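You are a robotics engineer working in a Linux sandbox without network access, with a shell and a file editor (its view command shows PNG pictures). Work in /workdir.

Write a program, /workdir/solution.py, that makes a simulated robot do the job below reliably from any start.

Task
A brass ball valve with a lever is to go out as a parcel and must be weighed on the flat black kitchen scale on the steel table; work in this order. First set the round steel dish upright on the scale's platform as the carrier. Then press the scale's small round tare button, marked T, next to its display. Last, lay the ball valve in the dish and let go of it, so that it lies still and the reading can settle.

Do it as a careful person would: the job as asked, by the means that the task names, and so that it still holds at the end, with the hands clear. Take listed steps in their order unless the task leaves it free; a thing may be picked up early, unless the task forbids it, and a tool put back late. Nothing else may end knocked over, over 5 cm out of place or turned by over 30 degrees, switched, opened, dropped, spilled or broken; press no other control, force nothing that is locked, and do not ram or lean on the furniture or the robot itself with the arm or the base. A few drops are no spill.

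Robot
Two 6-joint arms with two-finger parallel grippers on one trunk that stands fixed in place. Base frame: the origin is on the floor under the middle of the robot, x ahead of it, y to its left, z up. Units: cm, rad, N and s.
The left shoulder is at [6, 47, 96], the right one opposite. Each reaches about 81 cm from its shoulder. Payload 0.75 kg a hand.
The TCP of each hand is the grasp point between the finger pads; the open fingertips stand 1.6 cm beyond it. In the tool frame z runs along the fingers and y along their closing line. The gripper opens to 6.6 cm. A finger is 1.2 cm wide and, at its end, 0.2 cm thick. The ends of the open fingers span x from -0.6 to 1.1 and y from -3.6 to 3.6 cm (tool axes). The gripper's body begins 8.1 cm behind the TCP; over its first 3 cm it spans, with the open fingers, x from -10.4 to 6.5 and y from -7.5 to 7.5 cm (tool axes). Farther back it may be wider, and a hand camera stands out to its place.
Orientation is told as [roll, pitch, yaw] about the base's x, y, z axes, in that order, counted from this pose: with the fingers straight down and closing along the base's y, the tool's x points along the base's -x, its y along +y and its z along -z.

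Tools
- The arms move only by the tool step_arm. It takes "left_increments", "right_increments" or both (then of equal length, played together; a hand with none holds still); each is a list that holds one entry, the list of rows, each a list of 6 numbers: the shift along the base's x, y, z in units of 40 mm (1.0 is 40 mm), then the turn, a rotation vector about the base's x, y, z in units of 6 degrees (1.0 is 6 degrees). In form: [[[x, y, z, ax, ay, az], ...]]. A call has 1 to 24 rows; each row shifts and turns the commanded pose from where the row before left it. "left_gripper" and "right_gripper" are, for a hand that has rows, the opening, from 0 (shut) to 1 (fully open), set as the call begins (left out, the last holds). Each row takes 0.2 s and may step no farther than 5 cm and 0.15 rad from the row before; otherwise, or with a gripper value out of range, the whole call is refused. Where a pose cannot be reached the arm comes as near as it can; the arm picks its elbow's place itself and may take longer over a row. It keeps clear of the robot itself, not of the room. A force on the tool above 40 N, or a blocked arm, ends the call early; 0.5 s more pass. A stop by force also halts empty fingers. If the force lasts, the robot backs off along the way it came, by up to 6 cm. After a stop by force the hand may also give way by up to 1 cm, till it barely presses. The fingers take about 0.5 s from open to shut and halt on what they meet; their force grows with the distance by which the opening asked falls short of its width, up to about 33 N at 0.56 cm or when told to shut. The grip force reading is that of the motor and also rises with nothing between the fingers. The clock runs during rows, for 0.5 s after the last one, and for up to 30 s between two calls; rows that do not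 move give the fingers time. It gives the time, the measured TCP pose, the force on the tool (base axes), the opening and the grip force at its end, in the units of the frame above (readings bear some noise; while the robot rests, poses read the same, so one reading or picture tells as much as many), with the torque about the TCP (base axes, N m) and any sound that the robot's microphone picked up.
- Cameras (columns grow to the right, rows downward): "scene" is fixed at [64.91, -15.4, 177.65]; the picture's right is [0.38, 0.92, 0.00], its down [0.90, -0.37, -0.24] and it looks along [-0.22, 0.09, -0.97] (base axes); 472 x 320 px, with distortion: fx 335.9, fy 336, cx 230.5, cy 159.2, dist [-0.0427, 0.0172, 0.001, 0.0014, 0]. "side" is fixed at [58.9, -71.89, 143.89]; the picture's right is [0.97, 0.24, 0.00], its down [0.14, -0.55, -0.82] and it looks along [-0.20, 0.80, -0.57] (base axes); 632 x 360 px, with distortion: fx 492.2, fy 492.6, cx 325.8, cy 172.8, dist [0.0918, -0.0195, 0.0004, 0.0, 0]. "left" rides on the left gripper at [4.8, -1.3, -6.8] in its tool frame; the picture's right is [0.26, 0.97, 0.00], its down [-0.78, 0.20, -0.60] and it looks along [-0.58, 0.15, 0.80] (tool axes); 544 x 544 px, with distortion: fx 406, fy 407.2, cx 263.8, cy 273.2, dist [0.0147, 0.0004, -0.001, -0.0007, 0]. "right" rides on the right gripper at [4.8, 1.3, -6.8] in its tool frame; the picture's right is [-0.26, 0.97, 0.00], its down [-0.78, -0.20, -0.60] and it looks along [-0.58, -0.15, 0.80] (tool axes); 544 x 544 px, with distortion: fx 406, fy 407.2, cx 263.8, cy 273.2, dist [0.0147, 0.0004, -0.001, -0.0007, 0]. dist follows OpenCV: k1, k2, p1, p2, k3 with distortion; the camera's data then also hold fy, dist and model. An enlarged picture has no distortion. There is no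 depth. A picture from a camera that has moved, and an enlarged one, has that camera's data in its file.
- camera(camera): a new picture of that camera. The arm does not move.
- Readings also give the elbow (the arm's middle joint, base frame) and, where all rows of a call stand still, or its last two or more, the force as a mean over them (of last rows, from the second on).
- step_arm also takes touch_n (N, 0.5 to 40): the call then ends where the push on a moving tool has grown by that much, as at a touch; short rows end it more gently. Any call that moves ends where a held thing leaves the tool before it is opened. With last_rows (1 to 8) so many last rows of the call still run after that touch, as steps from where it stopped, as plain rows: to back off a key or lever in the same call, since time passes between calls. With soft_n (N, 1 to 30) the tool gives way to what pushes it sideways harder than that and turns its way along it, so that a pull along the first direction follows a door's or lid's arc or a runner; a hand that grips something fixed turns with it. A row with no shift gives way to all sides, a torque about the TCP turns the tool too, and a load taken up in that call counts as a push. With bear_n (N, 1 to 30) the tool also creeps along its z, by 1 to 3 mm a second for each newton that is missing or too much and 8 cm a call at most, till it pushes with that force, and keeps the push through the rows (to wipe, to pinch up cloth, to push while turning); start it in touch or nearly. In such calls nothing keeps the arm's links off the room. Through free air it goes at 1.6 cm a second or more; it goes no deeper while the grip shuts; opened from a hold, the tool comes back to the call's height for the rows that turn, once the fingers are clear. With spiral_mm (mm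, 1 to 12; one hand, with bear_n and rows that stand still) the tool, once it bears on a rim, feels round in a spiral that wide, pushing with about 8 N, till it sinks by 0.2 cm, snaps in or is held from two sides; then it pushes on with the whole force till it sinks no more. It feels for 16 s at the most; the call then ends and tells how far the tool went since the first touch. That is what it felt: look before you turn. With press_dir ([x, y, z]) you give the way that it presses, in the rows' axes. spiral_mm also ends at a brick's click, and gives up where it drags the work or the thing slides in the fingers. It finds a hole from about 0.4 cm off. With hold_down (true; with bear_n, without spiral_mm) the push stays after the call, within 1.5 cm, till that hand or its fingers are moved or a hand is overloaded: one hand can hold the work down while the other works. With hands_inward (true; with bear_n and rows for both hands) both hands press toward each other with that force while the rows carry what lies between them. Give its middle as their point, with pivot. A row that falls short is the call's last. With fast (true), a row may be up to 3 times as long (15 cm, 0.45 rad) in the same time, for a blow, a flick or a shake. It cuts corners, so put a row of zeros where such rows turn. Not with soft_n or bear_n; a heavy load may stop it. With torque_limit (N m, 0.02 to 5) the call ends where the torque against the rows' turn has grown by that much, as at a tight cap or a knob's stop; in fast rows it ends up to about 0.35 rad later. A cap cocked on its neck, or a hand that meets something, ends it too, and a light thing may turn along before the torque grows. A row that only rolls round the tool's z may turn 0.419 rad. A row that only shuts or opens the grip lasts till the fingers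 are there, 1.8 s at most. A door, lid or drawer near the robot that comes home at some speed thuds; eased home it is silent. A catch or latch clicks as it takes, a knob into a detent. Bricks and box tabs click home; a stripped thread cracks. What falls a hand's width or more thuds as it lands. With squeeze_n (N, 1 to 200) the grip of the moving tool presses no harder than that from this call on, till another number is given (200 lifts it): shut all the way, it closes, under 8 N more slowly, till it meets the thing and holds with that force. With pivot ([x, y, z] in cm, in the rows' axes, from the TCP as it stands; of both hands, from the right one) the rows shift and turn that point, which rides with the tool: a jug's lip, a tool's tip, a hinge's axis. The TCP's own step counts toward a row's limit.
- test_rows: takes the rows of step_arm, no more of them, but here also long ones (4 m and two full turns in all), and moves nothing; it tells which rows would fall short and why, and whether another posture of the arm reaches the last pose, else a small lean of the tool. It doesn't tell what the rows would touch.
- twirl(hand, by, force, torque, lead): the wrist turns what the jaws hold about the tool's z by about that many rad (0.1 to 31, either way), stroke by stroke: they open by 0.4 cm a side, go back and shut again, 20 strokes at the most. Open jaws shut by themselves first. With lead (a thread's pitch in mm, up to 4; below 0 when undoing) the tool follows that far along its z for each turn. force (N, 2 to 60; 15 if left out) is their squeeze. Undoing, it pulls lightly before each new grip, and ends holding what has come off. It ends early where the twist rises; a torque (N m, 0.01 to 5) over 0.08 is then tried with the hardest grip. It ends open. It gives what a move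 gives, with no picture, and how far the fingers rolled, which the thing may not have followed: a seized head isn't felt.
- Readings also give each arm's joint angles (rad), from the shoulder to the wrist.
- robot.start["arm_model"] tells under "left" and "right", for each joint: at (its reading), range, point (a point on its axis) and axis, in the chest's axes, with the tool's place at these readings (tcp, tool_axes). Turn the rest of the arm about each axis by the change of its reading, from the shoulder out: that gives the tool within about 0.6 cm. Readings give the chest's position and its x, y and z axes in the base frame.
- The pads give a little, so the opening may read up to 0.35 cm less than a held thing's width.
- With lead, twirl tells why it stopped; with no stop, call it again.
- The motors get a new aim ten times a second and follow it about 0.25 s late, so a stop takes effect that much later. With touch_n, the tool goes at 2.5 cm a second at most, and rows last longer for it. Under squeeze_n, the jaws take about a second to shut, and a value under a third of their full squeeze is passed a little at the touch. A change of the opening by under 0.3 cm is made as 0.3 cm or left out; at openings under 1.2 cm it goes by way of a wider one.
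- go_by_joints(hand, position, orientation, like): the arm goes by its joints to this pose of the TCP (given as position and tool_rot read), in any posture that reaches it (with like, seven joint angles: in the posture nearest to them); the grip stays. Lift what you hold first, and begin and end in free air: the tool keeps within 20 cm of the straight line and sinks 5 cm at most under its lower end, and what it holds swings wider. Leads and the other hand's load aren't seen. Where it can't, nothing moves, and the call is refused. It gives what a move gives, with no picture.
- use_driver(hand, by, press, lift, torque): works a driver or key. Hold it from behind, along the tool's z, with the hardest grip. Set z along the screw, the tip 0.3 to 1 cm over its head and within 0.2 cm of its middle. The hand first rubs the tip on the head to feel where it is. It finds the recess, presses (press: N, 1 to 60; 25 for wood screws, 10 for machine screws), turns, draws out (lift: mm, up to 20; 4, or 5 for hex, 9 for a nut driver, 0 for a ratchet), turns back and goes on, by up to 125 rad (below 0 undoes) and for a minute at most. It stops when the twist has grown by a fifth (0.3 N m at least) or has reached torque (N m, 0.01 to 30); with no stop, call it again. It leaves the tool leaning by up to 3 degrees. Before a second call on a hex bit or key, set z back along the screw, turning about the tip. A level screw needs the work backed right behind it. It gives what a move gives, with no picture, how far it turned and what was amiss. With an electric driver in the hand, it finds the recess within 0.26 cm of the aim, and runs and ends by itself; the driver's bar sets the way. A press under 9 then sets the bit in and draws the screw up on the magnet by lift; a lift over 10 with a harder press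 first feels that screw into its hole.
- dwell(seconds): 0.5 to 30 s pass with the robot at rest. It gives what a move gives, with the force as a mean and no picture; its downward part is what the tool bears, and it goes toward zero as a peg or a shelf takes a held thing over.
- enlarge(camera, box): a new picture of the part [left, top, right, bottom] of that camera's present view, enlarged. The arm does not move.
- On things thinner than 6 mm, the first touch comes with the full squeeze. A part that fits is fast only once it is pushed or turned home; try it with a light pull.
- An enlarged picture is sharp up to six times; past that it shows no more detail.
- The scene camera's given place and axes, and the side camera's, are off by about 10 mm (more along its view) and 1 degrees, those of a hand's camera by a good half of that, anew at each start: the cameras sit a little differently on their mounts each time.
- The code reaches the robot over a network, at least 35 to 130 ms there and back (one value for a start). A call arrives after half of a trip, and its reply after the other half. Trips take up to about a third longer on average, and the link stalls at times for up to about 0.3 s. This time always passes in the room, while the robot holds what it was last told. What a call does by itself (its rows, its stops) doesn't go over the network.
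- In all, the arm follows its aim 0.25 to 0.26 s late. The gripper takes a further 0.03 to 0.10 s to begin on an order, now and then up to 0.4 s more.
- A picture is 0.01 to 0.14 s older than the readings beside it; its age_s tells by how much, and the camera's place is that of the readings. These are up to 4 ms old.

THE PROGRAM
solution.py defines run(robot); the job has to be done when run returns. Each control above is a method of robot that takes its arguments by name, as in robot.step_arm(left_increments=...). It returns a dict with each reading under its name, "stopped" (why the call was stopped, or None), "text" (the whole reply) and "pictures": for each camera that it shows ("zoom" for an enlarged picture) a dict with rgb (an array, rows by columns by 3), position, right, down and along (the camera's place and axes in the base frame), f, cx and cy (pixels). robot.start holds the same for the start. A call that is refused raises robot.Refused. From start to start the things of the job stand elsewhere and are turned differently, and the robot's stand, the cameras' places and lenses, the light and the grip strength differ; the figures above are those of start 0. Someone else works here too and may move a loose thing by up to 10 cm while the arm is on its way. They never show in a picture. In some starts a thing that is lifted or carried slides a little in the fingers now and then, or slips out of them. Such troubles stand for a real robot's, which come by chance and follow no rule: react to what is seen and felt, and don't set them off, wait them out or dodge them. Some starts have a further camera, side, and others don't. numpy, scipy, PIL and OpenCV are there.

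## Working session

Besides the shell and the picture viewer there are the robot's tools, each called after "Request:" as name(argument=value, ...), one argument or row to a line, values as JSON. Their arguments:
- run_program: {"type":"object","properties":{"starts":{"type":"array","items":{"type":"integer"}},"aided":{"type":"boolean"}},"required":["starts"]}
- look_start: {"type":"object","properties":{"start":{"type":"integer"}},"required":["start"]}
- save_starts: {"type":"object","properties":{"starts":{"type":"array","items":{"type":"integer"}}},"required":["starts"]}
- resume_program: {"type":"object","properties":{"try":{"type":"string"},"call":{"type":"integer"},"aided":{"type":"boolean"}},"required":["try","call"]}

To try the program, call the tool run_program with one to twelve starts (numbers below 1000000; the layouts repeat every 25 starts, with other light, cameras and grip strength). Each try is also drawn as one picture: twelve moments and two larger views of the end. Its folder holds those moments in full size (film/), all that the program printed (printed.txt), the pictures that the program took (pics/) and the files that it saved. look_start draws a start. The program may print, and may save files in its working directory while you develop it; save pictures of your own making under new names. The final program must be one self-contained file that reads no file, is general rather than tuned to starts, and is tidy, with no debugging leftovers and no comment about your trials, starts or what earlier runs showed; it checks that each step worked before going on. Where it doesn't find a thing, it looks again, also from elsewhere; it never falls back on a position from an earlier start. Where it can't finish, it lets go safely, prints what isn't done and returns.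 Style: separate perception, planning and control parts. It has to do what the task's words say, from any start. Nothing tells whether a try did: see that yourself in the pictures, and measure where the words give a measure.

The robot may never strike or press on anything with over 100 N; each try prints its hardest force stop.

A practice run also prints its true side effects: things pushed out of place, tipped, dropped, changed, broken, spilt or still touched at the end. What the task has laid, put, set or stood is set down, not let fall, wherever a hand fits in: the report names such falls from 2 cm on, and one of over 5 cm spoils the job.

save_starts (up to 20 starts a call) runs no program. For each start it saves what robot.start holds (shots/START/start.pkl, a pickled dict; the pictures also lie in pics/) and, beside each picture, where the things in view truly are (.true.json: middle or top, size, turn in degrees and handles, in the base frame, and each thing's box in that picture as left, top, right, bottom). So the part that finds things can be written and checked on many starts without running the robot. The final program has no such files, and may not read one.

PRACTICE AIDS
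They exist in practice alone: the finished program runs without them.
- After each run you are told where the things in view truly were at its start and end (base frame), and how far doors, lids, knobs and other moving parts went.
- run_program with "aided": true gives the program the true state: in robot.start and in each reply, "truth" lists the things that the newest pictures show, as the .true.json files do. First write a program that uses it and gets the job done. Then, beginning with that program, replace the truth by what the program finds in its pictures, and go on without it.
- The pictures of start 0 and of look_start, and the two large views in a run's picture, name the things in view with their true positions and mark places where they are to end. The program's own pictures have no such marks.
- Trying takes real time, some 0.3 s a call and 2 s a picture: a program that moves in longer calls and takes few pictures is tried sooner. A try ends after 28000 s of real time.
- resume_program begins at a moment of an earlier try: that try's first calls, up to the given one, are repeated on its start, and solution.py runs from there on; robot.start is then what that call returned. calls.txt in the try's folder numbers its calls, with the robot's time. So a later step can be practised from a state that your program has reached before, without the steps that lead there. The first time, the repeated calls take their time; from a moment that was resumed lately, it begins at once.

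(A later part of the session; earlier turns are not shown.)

```bash
cd /workdir && cat src/a_common.py src/b_perception.py
```

```text
"""Weigh the ball valve: dish on the scale, tare, valve in the dish.

The parts are perception (models fitted to pictures), planning (grips, places and routes within
reach and clear of things), control (moves that allow for the soft joints) and the job itself.
Lengths are in cm, angles in rad, and poses are 4 x 4 matrices in the base frame.
"""
import contextlib
import copy
import functools
import itertools
from dataclasses import dataclass, replace

import cv2
import numpy as np
from scipy.spatial.transform import Rotation

DEG = np.pi / 180
HANDS = ("left", "right")

# Sizes of the things. The scale's x runs from its display to its far end, and its pose lies on
# its top. The dish's pose lies under its floor. The valve's pose lies on its bore, x toward the
# lever's grip and z along the stem.
TABLE_HEIGHT = 85.0
SCALE_HALF = (11.0, 8.5)
SCALE_HEIGHT = 1.8
PAN = (1.8, 0.0, 0.0)
DISPLAY = (-8.6, 0.0, 0.0)
DISPLAY_HALF = (1.2, 3.0)
BUTTON = (-8.6, -5.5, 0.3)
BUTTON_RADIUS = 0.85
DISH_RIM, DISH_HEIGHT = 7.4, 4.1
DISH_FLOOR, DISH_FLOOR_HEIGHT = 6.3, 1.25
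VALVE_HALF, VALVE_RADIUS, VALVE_FLAT, VALVE_BORE_HEIGHT = 4.25, 1.7, 1.32, 1.75
VALVE_DRAG_RADIUS = 2.1  # how far from its middle the table's friction acts on it
BOTTLE_HALF, BOTTLE_HEIGHT = (3.9, 2.5), 22.5
FULL_OPENING = 6.6
STRAY = 17.0  # how far from its last place a thing is sought that has been moved or has fallen


class Setback(Exception):
    """A step did not work; the job looks again and tries anew."""


# ======================================================================================= Geometry

def shift(x, y, z):
    """Translations; the arguments broadcast."""
    offset = np.stack(np.broadcast_arrays(x, y, z), -1)
    pose = np.tile(np.eye(4), offset.shape[:-1] + (1, 1))
    pose[..., :3, 3] = offset
    return pose


def turn(axis, angle):
    """Rotations about the axis "x", "y" or "z"."""
    i, j = {"x": (1, 2), "y": (2, 0), "z": (0, 1)}[axis]
    pose = np.tile(np.eye(4), np.shape(angle) + (1, 1))
    pose[..., i, i] = pose[..., j, j] = np.cos(angle)
    pose[..., j, i] = np.sin(angle)
    pose[..., i, j] = -np.sin(angle)
    return pose


def twisted(pose, rotvec, pivot=None):
    """The pose turned by a rotation vector about a pivot (its own origin if none is given)."""
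    rotvec = np.asarray(rotvec, float)
    matrix = Rotation.from_rotvec(rotvec.reshape(-1, 3)).as_matrix()
    matrix = matrix.reshape(rotvec.shape[:-1] + (3, 3))
    axes = matrix @ pose[..., :3, :3]
    result = np.broadcast_to(pose, axes.shape[:-2] + (4, 4)).copy()
    result[..., :3, :3] = axes
    if pivot is not None:
        result[..., :3, 3] = pivot + matrix @ (origin(pose) - pivot)
    return result


def inverse(pose):
    result = np.array(pose)
    result[..., :3, :3] = np.swapaxes(pose[..., :3, :3], -1, -2)
    result[..., :3, 3] = -np.einsum("...ji,...j->...i", pose[..., :3, :3], origin(pose))
    return result


def apply(pose, points):
    """Points given in a pose's frame, expressed in the frame that the pose is given in."""
    points = np.asarray(points, float)
    offset = origin(pose) if points.ndim == 1 else origin(pose)[..., None, :]
    return points @ np.swapaxes(pose[..., :3, :3], -1, -2) + offset


def origin(pose):
    return pose[..., :3, 3]


def heading(pose):
    return np.arctan2(pose[..., 1, 0], pose[..., 0, 0])


def rotation_between(first, second):
    """The rotation vectors that take the first axes to the second."""
    matrix = second[..., :3, :3] @ np.swapaxes(first[..., :3, :3], -1, -2)
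    vectors = Rotation.from_matrix(matrix.reshape(-1, 3, 3)).as_rotvec()
    return vectors.reshape(matrix.shape[:-1])


def blend(first, second, share):
    """Poses on the straight way from the first to the second."""
    share = np.asarray(share, float)[..., None]
    result = twisted(first, share * rotation_between(first, second))
    result[..., :3, 3] += share * (origin(second) - origin(first))
    return result


def distance(first, second):
    """The level distance between two poses."""
    return np.linalg.norm((origin(first) - origin(second))[..., :2], axis=-1)


def level_frame(pose):
    return shift(*origin(pose)) @ turn("z", heading(pose))


def is_upright(pose):
    return pose[2, 2] > 0.8


def grid(*values):
    """Every combination of the values, one flat array for each."""
    return [axis.ravel() for axis in np.meshgrid(*values, indexing="ij")]


def leaning(direction, lean, roll=0.0):
    """Tool axes with the fingers down, leaning toward a direction and rolled about themselves."""
    return turn("z", direction) @ turn("y", -np.asarray(lean)) @ turn("z", roll) @ turn("y", np.pi)


def finger_corners(opening, depths):
    """Corners of both fingers' sections at these depths behind their tips (tool frame)."""
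    side, depth, front, outer = grid((-1, 1), depths, (0, 1), (0, 1))
    x = np.where(front, 0.968 + 0.207 * depth, -0.023 - 0.346 * depth)
    y = opening / 2 + np.where(outer, 0.203 + 0.417 * depth, 0.093 * depth)
    return np.stack([x, side * y, 1.567 - depth], -1).reshape(2, len(depths), 2, 2, 3)


# ===================================================================================== Perception
# A model is fitted with eight numbers: a turn of the camera about its pivot (3), and the thing's
# shift (3), turn about the vertical and roll about its own x. Each has a spread that tells how
# far it may be off; a spread of nought holds it fixed.

def spreads(camera=0.0, level=0.0, height=0.0, yaw=0.0, roll=0.0):
    return np.array([camera, camera, camera, level, level, height, yaw, roll])


def displaced(pose, change):
    upright = turn("z", change[..., 6]) @ shift(*-origin(pose)) @ pose @ turn("x", change[..., 7])
    upright[..., :3, 3] = origin(pose) + change[..., 3:6]
    return upright


@dataclass
class Sighting:
    pose: np.ndarray
    camera_turn: np.ndarray
    score: float


def best_of(fits, least=0.0):
    """The Sighting with the best score, if that is above the least; else None."""
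    return max((fit for fit in fits if fit and fit.score > least), key=lambda fit: fit.score,
               default=None)


class View:
    """A picture without distortion, and where its camera is."""

    def __init__(self, picture):
        self.focal = np.array([picture["f"], picture.get("fy", picture["f"])], float)
        self.centre = np.array([picture["cx"], picture["cy"]], float)
        lens = np.array([[self.focal[0], 0, self.centre[0]],
                         [0, self.focal[1], self.centre[1]], [0, 0, 1]])
        self.size = picture["rgb"].shape[1::-1]
        distortion = np.array(picture.get("dist", np.zeros(5)), float)
        maps = cv2.initUndistortRectifyMap(lens, distortion, None, lens, self.size, cv2.CV_32FC1)
        self.rgb = cv2.remap(np.asarray(picture["rgb"], np.float32), *maps, cv2.INTER_LINEAR,
                             borderMode=cv2.BORDER_REPLICATE)
        self.clear = np.pad(np.ones((self.size[1] - 6, self.size[0] - 6), np.uint8), 3)
        u, _, v = np.linalg.svd(np.array([picture[k] for k in ("right", "down", "along")]).T)
        self.pose = shift(*picture["position"])
        self.pose[:3, :3] = u @ v
        self.pivot = origin(self.pose).copy()
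        grey = cv2.GaussianBlur(self.rgb.mean(2), (0, 0), 0.8)
        self.slope = np.stack(np.gradient(grey)[::-1], -1)

    def relative(self, pose, change):
        """The thing's pose in the camera's frame, with both changed."""
        return inverse(twisted(self.pose, change[..., :3], self.pivot)) @ displaced(pose, change)

    def pinhole(self, points):
        return self.centre + self.focal * points[..., :2] / np.maximum(points[..., 2:], 0.3)

    def pixels(self, points):
        return self.pinhole(apply(inverse(self.pose), points))

    def on_level(self, pixels, height):
        """Where the rays through these pixels meet a level plane."""
        flat = (np.asarray(pixels) - self.centre) / self.focal
        rays = np.concatenate([flat, np.ones_like(flat[..., :1])], -1) @ self.pose[:3, :3].T
        eye = origin(self.pose)
        return eye + rays * (height - eye[2]) / np.minimum(rays[..., 2:], -0.02)

    def pixels_per_cm(self, point):
        return self.focal[0] / max(apply(inverse(self.pose), point)[2], 3.0)

    def lookup(self, image, pixels):
        """The image's values at the nearest pixels."""
        column = np.clip(pixels[..., 0] + 0.5, 0, self.size[0] - 1).astype(int)
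        row = np.clip(pixels[..., 1] + 0.5, 0, self.size[1] - 1).astype(int)
        return image[row, column]

    def shows(self, points):
        return self.lookup(self.clear, self.pixels(points)) > 0

    def covered(self, points):
        """A copy in which what lies behind the hull of these points is left out of all fits."""
        view = copy.copy(self)
        view.clear = self.clear.copy()
        hull = cv2.convexHull(self.pixels(points).clip(-9e3, 9e3).astype(np.int32))
        cv2.fillConvexPoly(view.clear, hull, 0)
        cv2.polylines(view.clear, [hull], True, 0, 9)
        return view

    def tints(self):
        """Green over blue and red over green, as logarithms and without the colour cast."""
        log = np.log(cv2.GaussianBlur(self.rgb, (0, 0), 0.7) + 12)
        tints = np.stack([log[..., 1] - log[..., 2], log[..., 0] - log[..., 1]])
        neutral = (self.rgb.max(2) < 245) & (self.rgb.min(2) > 60) & (tints[0] < 0.4)
        if neutral.sum() > 100:
            tints -= np.median(tints[:, neutral], 1)[:, None, None]
        return tints


def solve(residuals, change, spread, steps):
    """A Gauss-Newton step on a batched residual function, with the spreads as a prior."""
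    free = np.flatnonzero(spread)
    probes = np.tile(change, (len(free) + 1, 1))
    probes[np.arange(1, len(probes)), free] += steps[free]
    values = residuals(probes)
    slopes = (values[1:] - values[0]) / steps[free, None]
    prior = spread[free] ** -2.0
    result = change.copy()
    result[free] -= np.linalg.solve(slopes @ slopes.T + np.diag(prior),
                                    slopes @ values[0] + prior * change[free])
    return result


class Outline:
    """Edges as points and tangents; a side of 1 is brighter on the right hand, 0 is unknown."""

    def __init__(self, *curves):
        self.points = np.concatenate([(c[1:] + c[:-1]) / 2 for c, _ in curves])
        tangents = np.concatenate([np.diff(c, axis=0) for c, _ in curves])
        self.tangents = tangents / np.linalg.norm(tangents, axis=1, keepdims=True)
        self.sides = np.concatenate([np.full(len(c) - 1, side) for c, side in curves])

    def project(self, view, relative, stride=1):
        """Pixels and unit normals of the points."""
        pixels = view.pinhole(apply(relative, self.points[::stride]))
        along = view.pinhole(apply(relative, (self.points + 0.02 * self.tangents)[::stride]))
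        along -= pixels
        along /= np.linalg.norm(along, axis=-1, keepdims=True) + 1e-9
        return pixels, along[..., ::-1] * (-1, 1)

    def edges(self, view, relative, span):
        """For each point the best edge within span pixels: where, its normal, seen, found."""
        pixels, normals = self.project(view, relative)
        offsets = np.arange(-span - 0.5, span + 0.6, 0.5)
        probes = (pixels[:, None] + offsets[:, None] * normals[:, None]).astype(np.float32)
        slope = cv2.remap(view.slope, probes[..., 0], probes[..., 1], cv2.INTER_LINEAR)
        across = (slope * normals[:, None]).sum(-1)
        strength = np.where(self.sides[:, None], across * self.sides[:, None], abs(across))
        strength *= abs(across) > 0.85 * np.linalg.norm(slope, axis=-1)
        before, middle, after = strength[:, :-2], strength[:, 1:-1], strength[:, 2:]
        peaks = middle * ((middle >= before) & (middle >= after) & (middle > 1.5))
        merit = np.sqrt(peaks) * np.exp(-0.5 * (offsets[1:-1] / span) ** 2)
        best = np.arange(len(pixels)), merit.argmax(1)
        bend = np.minimum(before[best] - 2 * middle[best] + after[best], -1e-6)
        offset = offsets[1 + best[1]] + (0.25 * (before[best] - after[best]) / bend).clip(-.3, .3)
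        seen = view.lookup(view.clear, pixels) > 0
        places = pixels + offset[:, None] * normals
        return places, normals, seen, seen & (merit[best] > 0)

    def refine(self, view, pose, change, spread, span, least=0.45):
        """Draw the outline onto the picture's edges; gives the change and how well it lies.

        The score suffers where less than the share least of the outline is in view.
        """
        while True:
            places, normals, seen, found = self.edges(view, view.relative(pose, change), span)
            if found.sum() < 12:
                return change, 0.0

            def misses(changes):
                pixels = view.pinhole(apply(view.relative(pose, changes), self.points[found]))
                return ((pixels - places[found]) * normals[found]).sum(-1)

            if span <= 1.5:
                close = np.exp(-0.5 * misses(change) ** 2).sum()
                return change, close / max(seen.sum(), least * len(seen))
            for _ in range(2):
                noise = np.hypot(0.3 * span, misses(change)) * np.sqrt(found.sum() / 40)
                change = solve(lambda c: misses(c) / noise, change, spread, np.full(8, 1e-4))
            span = max(1.5, 0.72 * span)

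    def promising(self, view, pose, changes, tolerance, count):
        """Those of the changes that best line the outline up with the picture's blurred edges."""
        slope = view.slope / np.sqrt((view.slope ** 2).sum(-1, keepdims=True) + 16)
        slope = slope * view.clear[..., None]
        x, y = slope[..., 0], slope[..., 1]
        field = cv2.GaussianBlur(np.dstack([x * x - y * y, 2 * x * y, x * x + y * y]),
                                 (0, 0), tolerance)
        field = field[..., :2] / (field[..., 2:] + 0.25 / tolerance)
        field = np.where(view.clear[..., None], field, 0)
        stride = max(1, len(self.points) // 56)
        merits, places = [], []
        for part in np.array_split(changes, len(changes) // 4000 + 1):
            pixels, normals = self.project(view, view.relative(pose, part), stride)
            x, y, here = normals[..., 0], normals[..., 1], view.lookup(field, pixels)
            seen = np.maximum(view.lookup(view.clear, pixels).mean(-1), 0.7)
            merits.append((here[..., 0] * (x * x - y * y) + here[..., 1] * 2 * x * y).mean(-1) / seen)
            places.append(pixels[:, ::12].astype(np.float32))
        merits, places = np.concatenate(merits), np.concatenate(places)
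        chosen = []
        for index in np.argsort(-merits)[:600]:
            if all(abs(places[index] - places[other]).max() > tolerance for other in chosen):
                chosen.append(index)
                if len(chosen) == count:
                    break
        return changes[chosen]

    def fit(self, view, pose, spread, samples=12000, tolerance=0.8, least=0.45):
        """The best fit near a pose; tolerance (cm) is how closely the search has to hit it."""
< truncated lines 342-448 >
... np.float32)
        parts = [(apply(relative, points), tone) for points, tone in VALVE_PARTS]
        for points, tone in sorted(parts, key=lambda part: -np.linalg.norm(part[0].mean(0))):
            pixels = ((self.view.pinhole(points) - self.corner) * self.zoom).clip(-2000, 2000)
            hull = cv2.convexHull((16 * pixels).astype(np.int32))
            cv2.fillConvexPoly(image, hull, tone, cv2.LINE_8, 4)
        return cv2.pyrDown(image)

    def likeness(self, pose, change, least):
        """How well the valve covers the patch; less, where under the share least of it shows."""
        drawn = self.render(self.view.relative(pose, change))
        near = cv2.GaussianBlur(drawn, (0, 0), 9) > 0.01
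        weight = self.trust * np.where(near, 1.0, 0.3)
        shown = (drawn * (self.trust > 0.1)).sum() / (drawn.sum() + 1e-6)
        overlap = 2 * (weight * drawn * self.tones).sum()
        total = (weight * (drawn ** 2 + self.tones ** 2)).sum() + 1e-6
        return min(1, shown / least) * overlap / total

    def slide(self, pose):
        """The pose moved over the table to where it best covers the patch, and its merit."""
        drawn = cv2.pyrDown(self.render(self.view.relative(pose, np.zeros(8))))[12:-12, 12:-12]
        tones, trust = (cv2.pyrDown(image) for image in (self.tones * self.trust, self.trust))
        merit = (2 * cv2.matchTemplate(tones, drawn, cv2.TM_CCORR)
                 - cv2.matchTemplate(trust, drawn ** 2, cv2.TM_CCORR))
        _, best, _, where = cv2.minMaxLoc(merit)
        pixel = self.view.pixels(origin(pose)) + (np.array(where) - 12) * 4 / self.zoom
        return best, shift(*(self.view.on_level(pixel, pose[2, 3]) - origin(pose))) @ pose

    def refine(self, pose, spread, least=0.5):
        reach = self.view.focal[0] / self.view.pixels_per_cm(origin(pose))
        change = np.zeros(8)
        for blur in (3.0, 3.0, 2.0, 2.0, 1.4, 1.4, 1.0, 1.0, 1.0):
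            def misses(changes):
                return np.array([cv2.GaussianBlur(self.trust * (self.render(relative) - self.tones),
                                                  (0, 0), blur).ravel()
                                 for relative in self.view.relative(pose, changes)]) * blur / 4

            steps = 0.07 * blur * np.array([*[1 / reach] * 3, 1, 1, 1, 0.3, 0.4])
            change = solve(misses, change, spread, steps)
        return Sighting(displaced(pose, change), change[:3], self.likeness(pose, change, least))


def fit_valve(view, tones, place, spread):
    """The best fit of the valve near a place, standing on its foot or lying on a side."""
    patch = ValvePatch(view, tones, place)
    fits = []
    for roll, count, doubt in ((0.0, 3, 0.0), (105 * DEG, 1, 0.03), (-105 * DEG, 1, 0.03)):
        poses = shift(*place) @ turn("z", np.arange(0, 360, 15) * DEG) @ turn("x", roll)
        seeds = sorted(map(patch.slide, poses), key=lambda seed: -seed[0])[:count]
        free = spread + spreads(yaw=30 * DEG, roll=20 * DEG if roll else 0.0)
        for _, pose in seeds:
            fit = patch.refine(pose, free)
            fits.append(replace(fit, score=fit.score - doubt))
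    return best_of(fits)


def brass_places(view, tones, height):
    """Places on a level where brass shows, each fit for the valve's middle; likeliest first."""
    count, _, stats, centres = cv2.connectedComponentsWithStats(
        ((tones > 0.6) & (view.clear > 0)).astype(np.uint8))
    places = view.on_level(centres[1:], height + 0.8)
    areas = np.array([stats[i + 1, cv2.CC_STAT_AREA] / view.pixels_per_cm(places[i]) ** 2
                      for i in range(count - 1)])
    groups = []
    free = (areas > 0.3) & (areas < 60) & (abs(places[:, 0] - 58) < 40) & (abs(places[:, 1]) < 65)
    while free.any() and len(groups) < 8:
        largest = np.flatnonzero(free)[areas[free].argmax()]
        apart = np.linalg.norm(centres[1:] - centres[1 + largest], axis=1)
        group = free & (apart < 8 * view.pixels_per_cm(places[largest]))
        middle = np.average(centres[1:][group], 0, np.sqrt(areas[group]))
        groups.append(view.on_level(middle, height + 0.8) - (0, 0, 0.8))
        free &= ~group
    return groups


def find_valve(view, guess, spread, anywhere):
    """The valve near a guess, or anywhere at its height, or None.

    Other brass fittings resemble it, so a fit has to be better where nothing tells its place.
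    It may be worse in a coarse picture, where the lever can lose its colour.
    """
    tones, coarse = brass_tones(view), view.pixels_per_cm(origin(guess)) < 6.5
    fits = [fit_valve(view, tones, place, spread + spreads(level=3.0))
            for place in brass_places(view, tones, guess[2, 3])
            if anywhere or distance(shift(*place), guess) < STRAY]
    return best_of(fits, 0.78 if anywhere else 0.55 if coarse else 0.7)


def find_dish(view, guess, spread):
    """The dish within twice the spread of a guess, or None."""
    outline = dish_outline(apply(inverse(guess), origin(view.pose)))
    rough = outline.fit(view, guess, spread, samples=int(8000 + 150 * spread[3] ** 2))
    outline = dish_outline(apply(inverse(rough.pose), origin(view.pose)))
    start = np.r_[rough.camera_turn, origin(rough.pose) - origin(guess), 0, 0]
    change, score = outline.refine(view, guess, start, spread, 3.0)
    return Sighting(displaced(guess, change), change[:3], score) if score > 0.55 else None


def find_scale(view, guess, spread):
    """The scale within twice the spread of a guess, or None."""
    if spread[6] > 10 * DEG:
        rough = scale_outline().fit(view, guess, spread, int(20000 + 500 * spread[3] ** 2), 1.3)
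        near = np.minimum(spread, spreads(np.inf, 1.0, np.inf, 3 * DEG))
        return best_of(find_scale(view, rough.pose @ turn("z", way), near) for way in (0, np.pi))
    fit = scale_outline(apply(inverse(guess), origin(view.pose))).fit(view, guess, spread)
    window = Outline(*[(c, -1) for c in rounded_box(np.array(DISPLAY), DISPLAY_HALF, 0.0, 0.25)])
    found = window.edges(view, view.relative(fit.pose, np.r_[fit.camera_turn, np.zeros(5)]), 2.0)[3]
    return fit if fit.score > 0.55 and found.mean() > 0.5 else None


def redness(view):
    yellow, red = view.tints()
    return ramp(red - np.maximum(yellow, 0), 0.35, 0.7)


def bottle_likeness(view, red, poses):
    """For each pose, how well the bottle's flanks and foot part what is red from what isn't."""
    eye = apply(inverse(poses), origin(view.pose))
    borders = [(side, z, 0.97) for side in (-90, 90) for z in (0.8, 2.0, 3.2, 12.5, 14.0)]
    borders += [(side, 0.1, 0.9) for side in (-50, -25, 0, 25, 50)]
    side, z, width = np.array(borders).T
    angle = np.arctan2(eye[:, 1], eye[:, 0])[:, None] + side * DEG
    outward = np.stack([np.cos(angle), np.sin(angle), 0 * angle], -1)
    half = np.r_[BOTTLE_HALF, 0]
    edge = outward * half ** 2 * (width / np.linalg.norm(outward * half, axis=-1))[..., None]
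    edge[..., 2] = z
    contrast, seen = 0.0, True
    for step, sign in ((-0.7, 0.5), (-0.3, 0.5), (0.3, -0.5), (0.8, -0.5)):
        pixels = view.pixels(apply(poses, edge + step * outward))
        contrast = contrast + sign * view.lookup(red, pixels)
        seen = seen & (view.lookup(view.clear, pixels) > 0)
    return (contrast * seen).sum(1) / np.maximum(seen.sum(1), 11)


def find_bottle(views, table):
    """The pose of the red bottle that suits all the views best, or None."""
    reds = [redness(view) for view in views]
    x, y = grid(np.arange(30, 95, 0.4), np.arange(-65, 55, 0.4))
    feet = np.stack([x, y, np.full(len(x), table)], -1)
    near = [view.lookup(cv2.dilate(red, np.ones((9, 9))), view.pixels(feet + (0, 0, 1))) > 0.5
            for view, red in zip(views, reds)]
    feet = feet[np.any(near, 0)]
    if not len(feet):
        return None
    index, yaw = grid(np.arange(len(feet)), np.arange(0, 180, 20) * DEG)
    poses = shift(*feet[index].T) @ turn("z", yaw)
    scores = np.array([bottle_likeness(view, red, poses) for view, red in zip(views, reds)])
    best = scores.sum(0).argmax()
    return poses[best] if scores[:, best].max() > 0.4 else None


def read_display(view, scale):
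    """Whether the display shows "0 g": True or False, or None where it can't be read."""
    down, right = grid(np.arange(1.05, -1.05, -0.025), np.arange(2.85, -2.85, -0.025))
    points = apply(scale, DISPLAY + np.stack([down, right, 0 * down], -1))
    if not view.shows(points).all():
        return None
    pixels = view.pixels(points).astype(np.float32).reshape(len(np.unique(down)), -1, 2)
    grey = cv2.remap(view.rgb.mean(2), pixels[..., 0], pixels[..., 1], cv2.INTER_LINEAR)
    grey = cv2.GaussianBlur(grey, (0, 0), 1.2)
    depth = cv2.morphologyEx(grey, cv2.MORPH_BLACKHAT, np.ones((19, 19)))
    ink = (depth > max(0.5 * np.percentile(depth, 98), 8)).astype(np.uint8)
    _, labels, stats, _ = cv2.connectedComponentsWithStats(ink)
    glyphs = sorted((left, i) for i, (left, _, _, _, area) in enumerate(stats) if i and area > 90)
    if len(glyphs) < 2:
        return None
    first = labels == glyphs[0][1]
    loops, links = cv2.findContours(first.astype(np.uint8), cv2.RETR_CCOMP, cv2.CHAIN_APPROX_NONE)
    holes = [cv2.boundingRect(loop)[3] for loop, link in zip(loops, links[0]) if link[3] >= 0]
    return len(glyphs) == 2 and max(holes, default=0) > 0.55 * first.any(1).sum()


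def past(view, name, pose):
    """The view without what the dish, the valve or a hand hides."""
    if name == "dish":
        points = thing_balls("dish")[0] * (1.08, 1.08, 1.05)
    elif name == "valve":
        points = 1.15 * np.concatenate([part for part, _ in VALVE_PARTS])
    else:
        centres, radii, _ = hand_balls(FULL_OPENING)
        points = np.concatenate([centres + np.outer(radii, way) for way in (*np.eye(3), *-np.eye(3))])
    return view.covered(apply(pose, points))


def outline_in(view, name, pose):
    eye = apply(inverse(pose), origin(view.pose))
    return dish_outline(eye) if name == "dish" else scale_outline(eye)


def can_follow(name, view, last):
    """Whether enough of a thing would show in a view to tell if it is still there."""
    if name == "valve":
        return True
    return view.shows(apply(last, outline_in(view, name, last).points)).mean() > 0.15


def follow(name, view, last):
    """A thing's pose close to its last one, or None if it isn't there."""
    if name == "valve":
        free = spreads(0.3 * DEG, 0.8, 0.4, 10 * DEG, 0.0 if is_upright(last) else 10 * DEG)
        fit = ValvePatch(view, brass_tones(view), origin(last)).refine(last, free, least=0.1)
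        return fit.pose if fit.score > 0.76 and distance(fit.pose, last) < 1.8 else None
    free = spreads(0.3 * DEG, 0.7, 0.25, 1 * DEG * (name == "scale"))
    fit = outline_in(view, name, last).fit(view, last, free, 6000, 0.3, least=0.2)
    return fit.pose if fit.score > 0.5 else None


def sight(world, name, view, spread, target=None):
    """A thing in a view, or None: sought round a target or its last place, or failing both, anywhere."""
    last = getattr(world, name)
    anywhere = last is None and target is None
    guess = shift(53, 0, 0) if anywhere else last.copy() if target is None else shift(*target)
    wide = 20.0 if anywhere else STRAY / 2
    if name == "scale":
        if world.dish is not None:
            view = past(view, "dish", world.dish)
        guess[2, 3] = world.table + SCALE_HEIGHT
        fit = last is not None and find_scale(view, last, spread + spreads(level=1.2, yaw=1 * DEG))
        return fit or find_scale(view, guess, spreads(spread[0], wide, 0.8, 90 * DEG))
    for _ in range(2):
        guess[2, 3] = world.resting_height(name, guess)
        if name == "valve":
            fit = find_valve(view, guess, spread, anywhere)
        else:
            fit = not anywhere and find_dish(view, guess, spread + spreads(level=1.2))
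            fit = fit or find_dish(view, guess, spread + spreads(level=wide))
        if not fit or abs(world.resting_height(name, fit.pose) - guess[2, 3]) < 0.5:
            break
        guess = fit.pose.copy()
    return fit


class Eyes:
    """Takes pictures and keeps what has been learnt of the cameras' true places."""

    def __init__(self, robot):
        self.robot = robot
        self.fixed = {name: np.eye(4) for name in ("scene", "side") if name in robot.start["pictures"]}
        self.latest = {}
        self.mounts = {}

    def corrected(self, camera, picture):
        view = View(picture)
        view.pose = self.fixed[camera] @ view.pose
        view.pivot = origin(view.pose)
        return view

    def from_room(self, camera):
        self.latest[camera] = self.corrected(camera, self.robot.camera(camera=camera)["pictures"][camera])
        return self.latest[camera]

    def close_up(self, camera, point, radius):
        """An enlarged view of a fixed camera round a point, or None if it doesn't show it."""
        whole = self.latest[camera]
        if not whole.shows(point):
            return None
        size = np.array(whole.size)
        half = size * min(radius * whole.pixels_per_cm(point) / size[1], 0.5)
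        centre = whole.pixels(point).clip(half, size - half)
        box = [int(value) for value in (*(centre - half), *(centre + half))]
        return self.corrected(camera, self.robot.enlarge(camera=camera, box=box)["pictures"]["zoom"])

    def register(self, camera, scale):
        """Correct a fixed camera's place, so that it sees the scale where a hand has seen it."""
        view = self.from_room(camera)
        fit = find_scale(view, scale, spreads(camera=0.7 * DEG, level=1.4, height=1.2))
        if fit:
            pose = shift(*(origin(scale) - origin(fit.pose))) @ twisted(view.pose, fit.camera_turn)
            self.fixed[camera] = pose @ inverse(view.pose) @ self.fixed[camera]
            view.pose, view.pivot = pose, origin(pose)

    def from_hand(self, arm):
        """A hand's view; the first one also finds how the camera sits, by the fingers in it."""
        view = View(self.robot.camera(camera=arm.hand)["pictures"][arm.hand])
        if arm.hand not in self.mounts:
            fit = finger_outline(arm.width()).fit(view, arm.measured(), spreads(0.4 * DEG, 0.6, 0.6), 6000, 0.3)
            if fit.score < 0.7:
                raise Setback(f"the {arm.hand} camera doesn't show its fingers clearly")
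            self.mounts[arm.hand] = inverse(fit.pose) @ twisted(view.pose, fit.camera_turn)
        view.pose, view.pivot = arm.pose() @ self.mounts[arm.hand], origin(arm.pose())
        for finger in finger_corners(arm.width(), (0.0, 5.5)):
            view = view.covered(apply(arm.pose(), finger.reshape(-1, 3)))
        return view

    def past_hand(self, camera, arm):
        """The view of a hand's own camera or of a fixed one, without what that hand hides."""
        if camera == arm.hand:
            return self.from_hand(arm)
        return past(self.from_room(camera), "hand", arm.pose())
```

```bash
cd /workdir && sed -n 196,312p src/b_perception.py
```

```text
        return changes[chosen]

    def fit(self, view, pose, spread, samples=12000, tolerance=0.8, least=0.45):
        """The best fit near a pose; tolerance (cm) is how closely the search has to hit it."""
        span = float(np.clip(tolerance * view.pixels_per_cm(origin(pose)), 2.5, 16))
        changes = spread * np.random.default_rng(0).uniform(-2, 2, (samples, 8))
        seeds = self.promising(view, pose, changes, 0.7 * span, 14)
        fits = [self.refine(view, pose, seed, spread, 1.5 * span, least)
                for seed in (np.zeros(8), *seeds)]
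        change, score = max(fits, key=lambda fit: fit[1] - 0.004 * (
            (fit[0] / np.maximum(spread, 1e-6)) ** 2).sum())
        return Sighting(displaced(pose, change), change[:3], score)


def circle(centre, radius, count):
    angle = np.linspace(0, 2 * np.pi, count + 1)
    return centre + radius * np.stack([np.cos(angle), np.sin(angle), 0 * angle], -1)


def line(first, second, count):
    return np.linspace(first, second, count + 1)


def rounded_box(centre, half, radius, step):
    """The sides and corners of a level box, counter-clockwise, as separate curves."""
    signs = np.array([(1, 1, 0), (-1, 1, 0), (-1, -1, 0), (1, -1, 0)])
    hubs = centre + signs * (half[0] - radius, half[1] - radius, 0)
    arcs = [circle(hub, radius, 20)[5 * i:5 * i + 6] for i, hub in enumerate(hubs)]
    ends = [(arcs[i - 1][-1], arcs[i][0]) for i in range(4)]
    sides = [line(a, b, int(np.linalg.norm(a - b) / step)) for a, b in ends]
    return sides + (arcs if radius else [])


def scale_outline(eye=None):
    """The scale's top; given the eye (scale frame), without edges that show their flank."""
    rim = rounded_box(np.zeros(3), SCALE_HALF, 2.0, 0.45)
    if eye is not None:
        rim = [c for c in rim if np.cross(c[-1] - c[0], eye - c[0])[2] > -np.linalg.norm(c[-1] - c[0])]
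    window = rounded_box(np.array(DISPLAY), DISPLAY_HALF, 0.0, 0.25)
    return Outline(*[(curve, 1) for curve in rim], *[(curve, -1) for curve in window])


def dish_outline(eye):
    """The dish's rim, and as much of its floor's edge as the eye (dish frame) sees over the rim."""
    floor = circle((0, 0, DISH_FLOOR_HEIGHT), DISH_FLOOR, 90)
    over_rim = floor + (eye - floor) * (DISH_HEIGHT - DISH_FLOOR_HEIGHT) / (eye[2] - DISH_FLOOR_HEIGHT)
    seen = np.flatnonzero(np.linalg.norm(over_rim[:-1, :2], axis=1) < DISH_RIM - 0.3)
    return Outline((circle((0, 0, DISH_HEIGHT), DISH_RIM, 110), 0),
                   *[(floor[i:i + 2], 0) for i in seen])


def finger_outline(opening):
    """The edges of both fingers that the hand's camera sees against the room (tool frame)."""
    curves = []
    for side, corners in zip((1, -1), finger_corners(opening, (0.0, 0.3, 2.6, 4.0))):
        curves += [(line(corners[1, 1, 1], corners[2, 1, 1], 23), side),
                   (line(corners[0, 0, 0] + (0.15, 0, 0), corners[0, 1, 0] - (0.15, 0, 0), 12), side),
                   (line(corners[3, 0, 0], corners[1, 0, 0], 25), side)]
    return Outline(*curves)


def rings(*sections, sides=12):
    """Points round the x axis, for sections given as place and radius."""
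    angle = np.arange(sides) * 2 * np.pi / sides
    return np.concatenate([np.stack([x + 0 * angle, radius * np.sin(angle), radius * np.cos(angle)], -1)
                           for x, radius in sections])


def slab(outline, low, high):
    """A level plate with this half outline, mirrored in y."""
    return np.array([(x, side * y, z) for x, y in outline for side in (-1, 1) for z in (low, high)])


# The valve's convex parts (two nuts, body, stem, lever, grip), each with its tone in brass_tones.
VALVE_PARTS = (
    (rings((-VALVE_HALF, 1.38), (-4.1, 1.53), (-1.72, 1.53), sides=6), 1.0),
    (rings((1.72, 1.53), (4.1, 1.53), (VALVE_HALF, 1.38), sides=6), 1.0),
    (rings((-1.72, 1.15), (-0.6, VALVE_RADIUS), (0.6, VALVE_RADIUS), (1.72, 1.15)), 0.0),
    (rings((1.5, 0.75), (2.7, 0.75), (3.45, 0.5), sides=8)[:, ::-1], 0.0),
    (slab(((0.0, 0.7), (1.63, 0.7)), 2.7, 2.9), 0.0),
    (slab(((1.63, 0.81), (3.55, 0.81), (4.1, 0.57), (4.35, 0.2)), 2.95, 3.45), 1.6),
)


def ramp(values, low, high):
    return np.clip((values - low) / (high - low), 0, 1)


def brass_tones(view):
    """About 1 on brass, 1.6 on the lever's yellow grip and 0 elsewhere."""
    yellow, red = view.tints()
    yellow = yellow - 1.5 * np.maximum(red - 0.3, 0)
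    return (ramp(yellow, 0.12, 0.28) + 0.6 * ramp(yellow, 0.44, 0.58)).astype(np.float32)


class ValvePatch:
    """The part of a picture round a guessed place, compared with renderings of the valve."""
    SIZE, PIXELS_PER_CM = 256, 14.0

    def __init__(self, view, tones, place):
        self.view = view
        self.zoom = self.PIXELS_PER_CM / view.pixels_per_cm(place)
        self.corner = view.pixels(place) - self.SIZE / 2 / self.zoom
        warp = np.c_[self.zoom * np.eye(2), -self.zoom * self.corner]
        trust = view.clear * (1 - 0.7 * ramp(view.rgb.min(2), 200, 235) * (tones < 0.5))
        self.tones, self.trust = (
            cv2.pyrDown(cv2.warpAffine(image.astype(np.float32), warp, (self.SIZE, self.SIZE)))
            for image in (tones, trust))

    def render(self, relative):
        image = np.zeros((self.SIZE, self.SIZE), np.float32)
        parts = [(apply(relative, points), tone) for points, tone in VALVE_PARTS]
        for points, tone in sorted(parts, key=lambda part: -np.linalg.norm(part[0].mean(0))):
            pixels = ((self.view.pinhole(points) - self.corner) * self.zoom).clip(-2000, 2000)
            hull = cv2.convexHull((16 * pixels).astype(np.int32))
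            cv2.fillConvexPoly(image, hull, tone, cv2.LINE_8, 4)
        return cv2.pyrDown(image)
```

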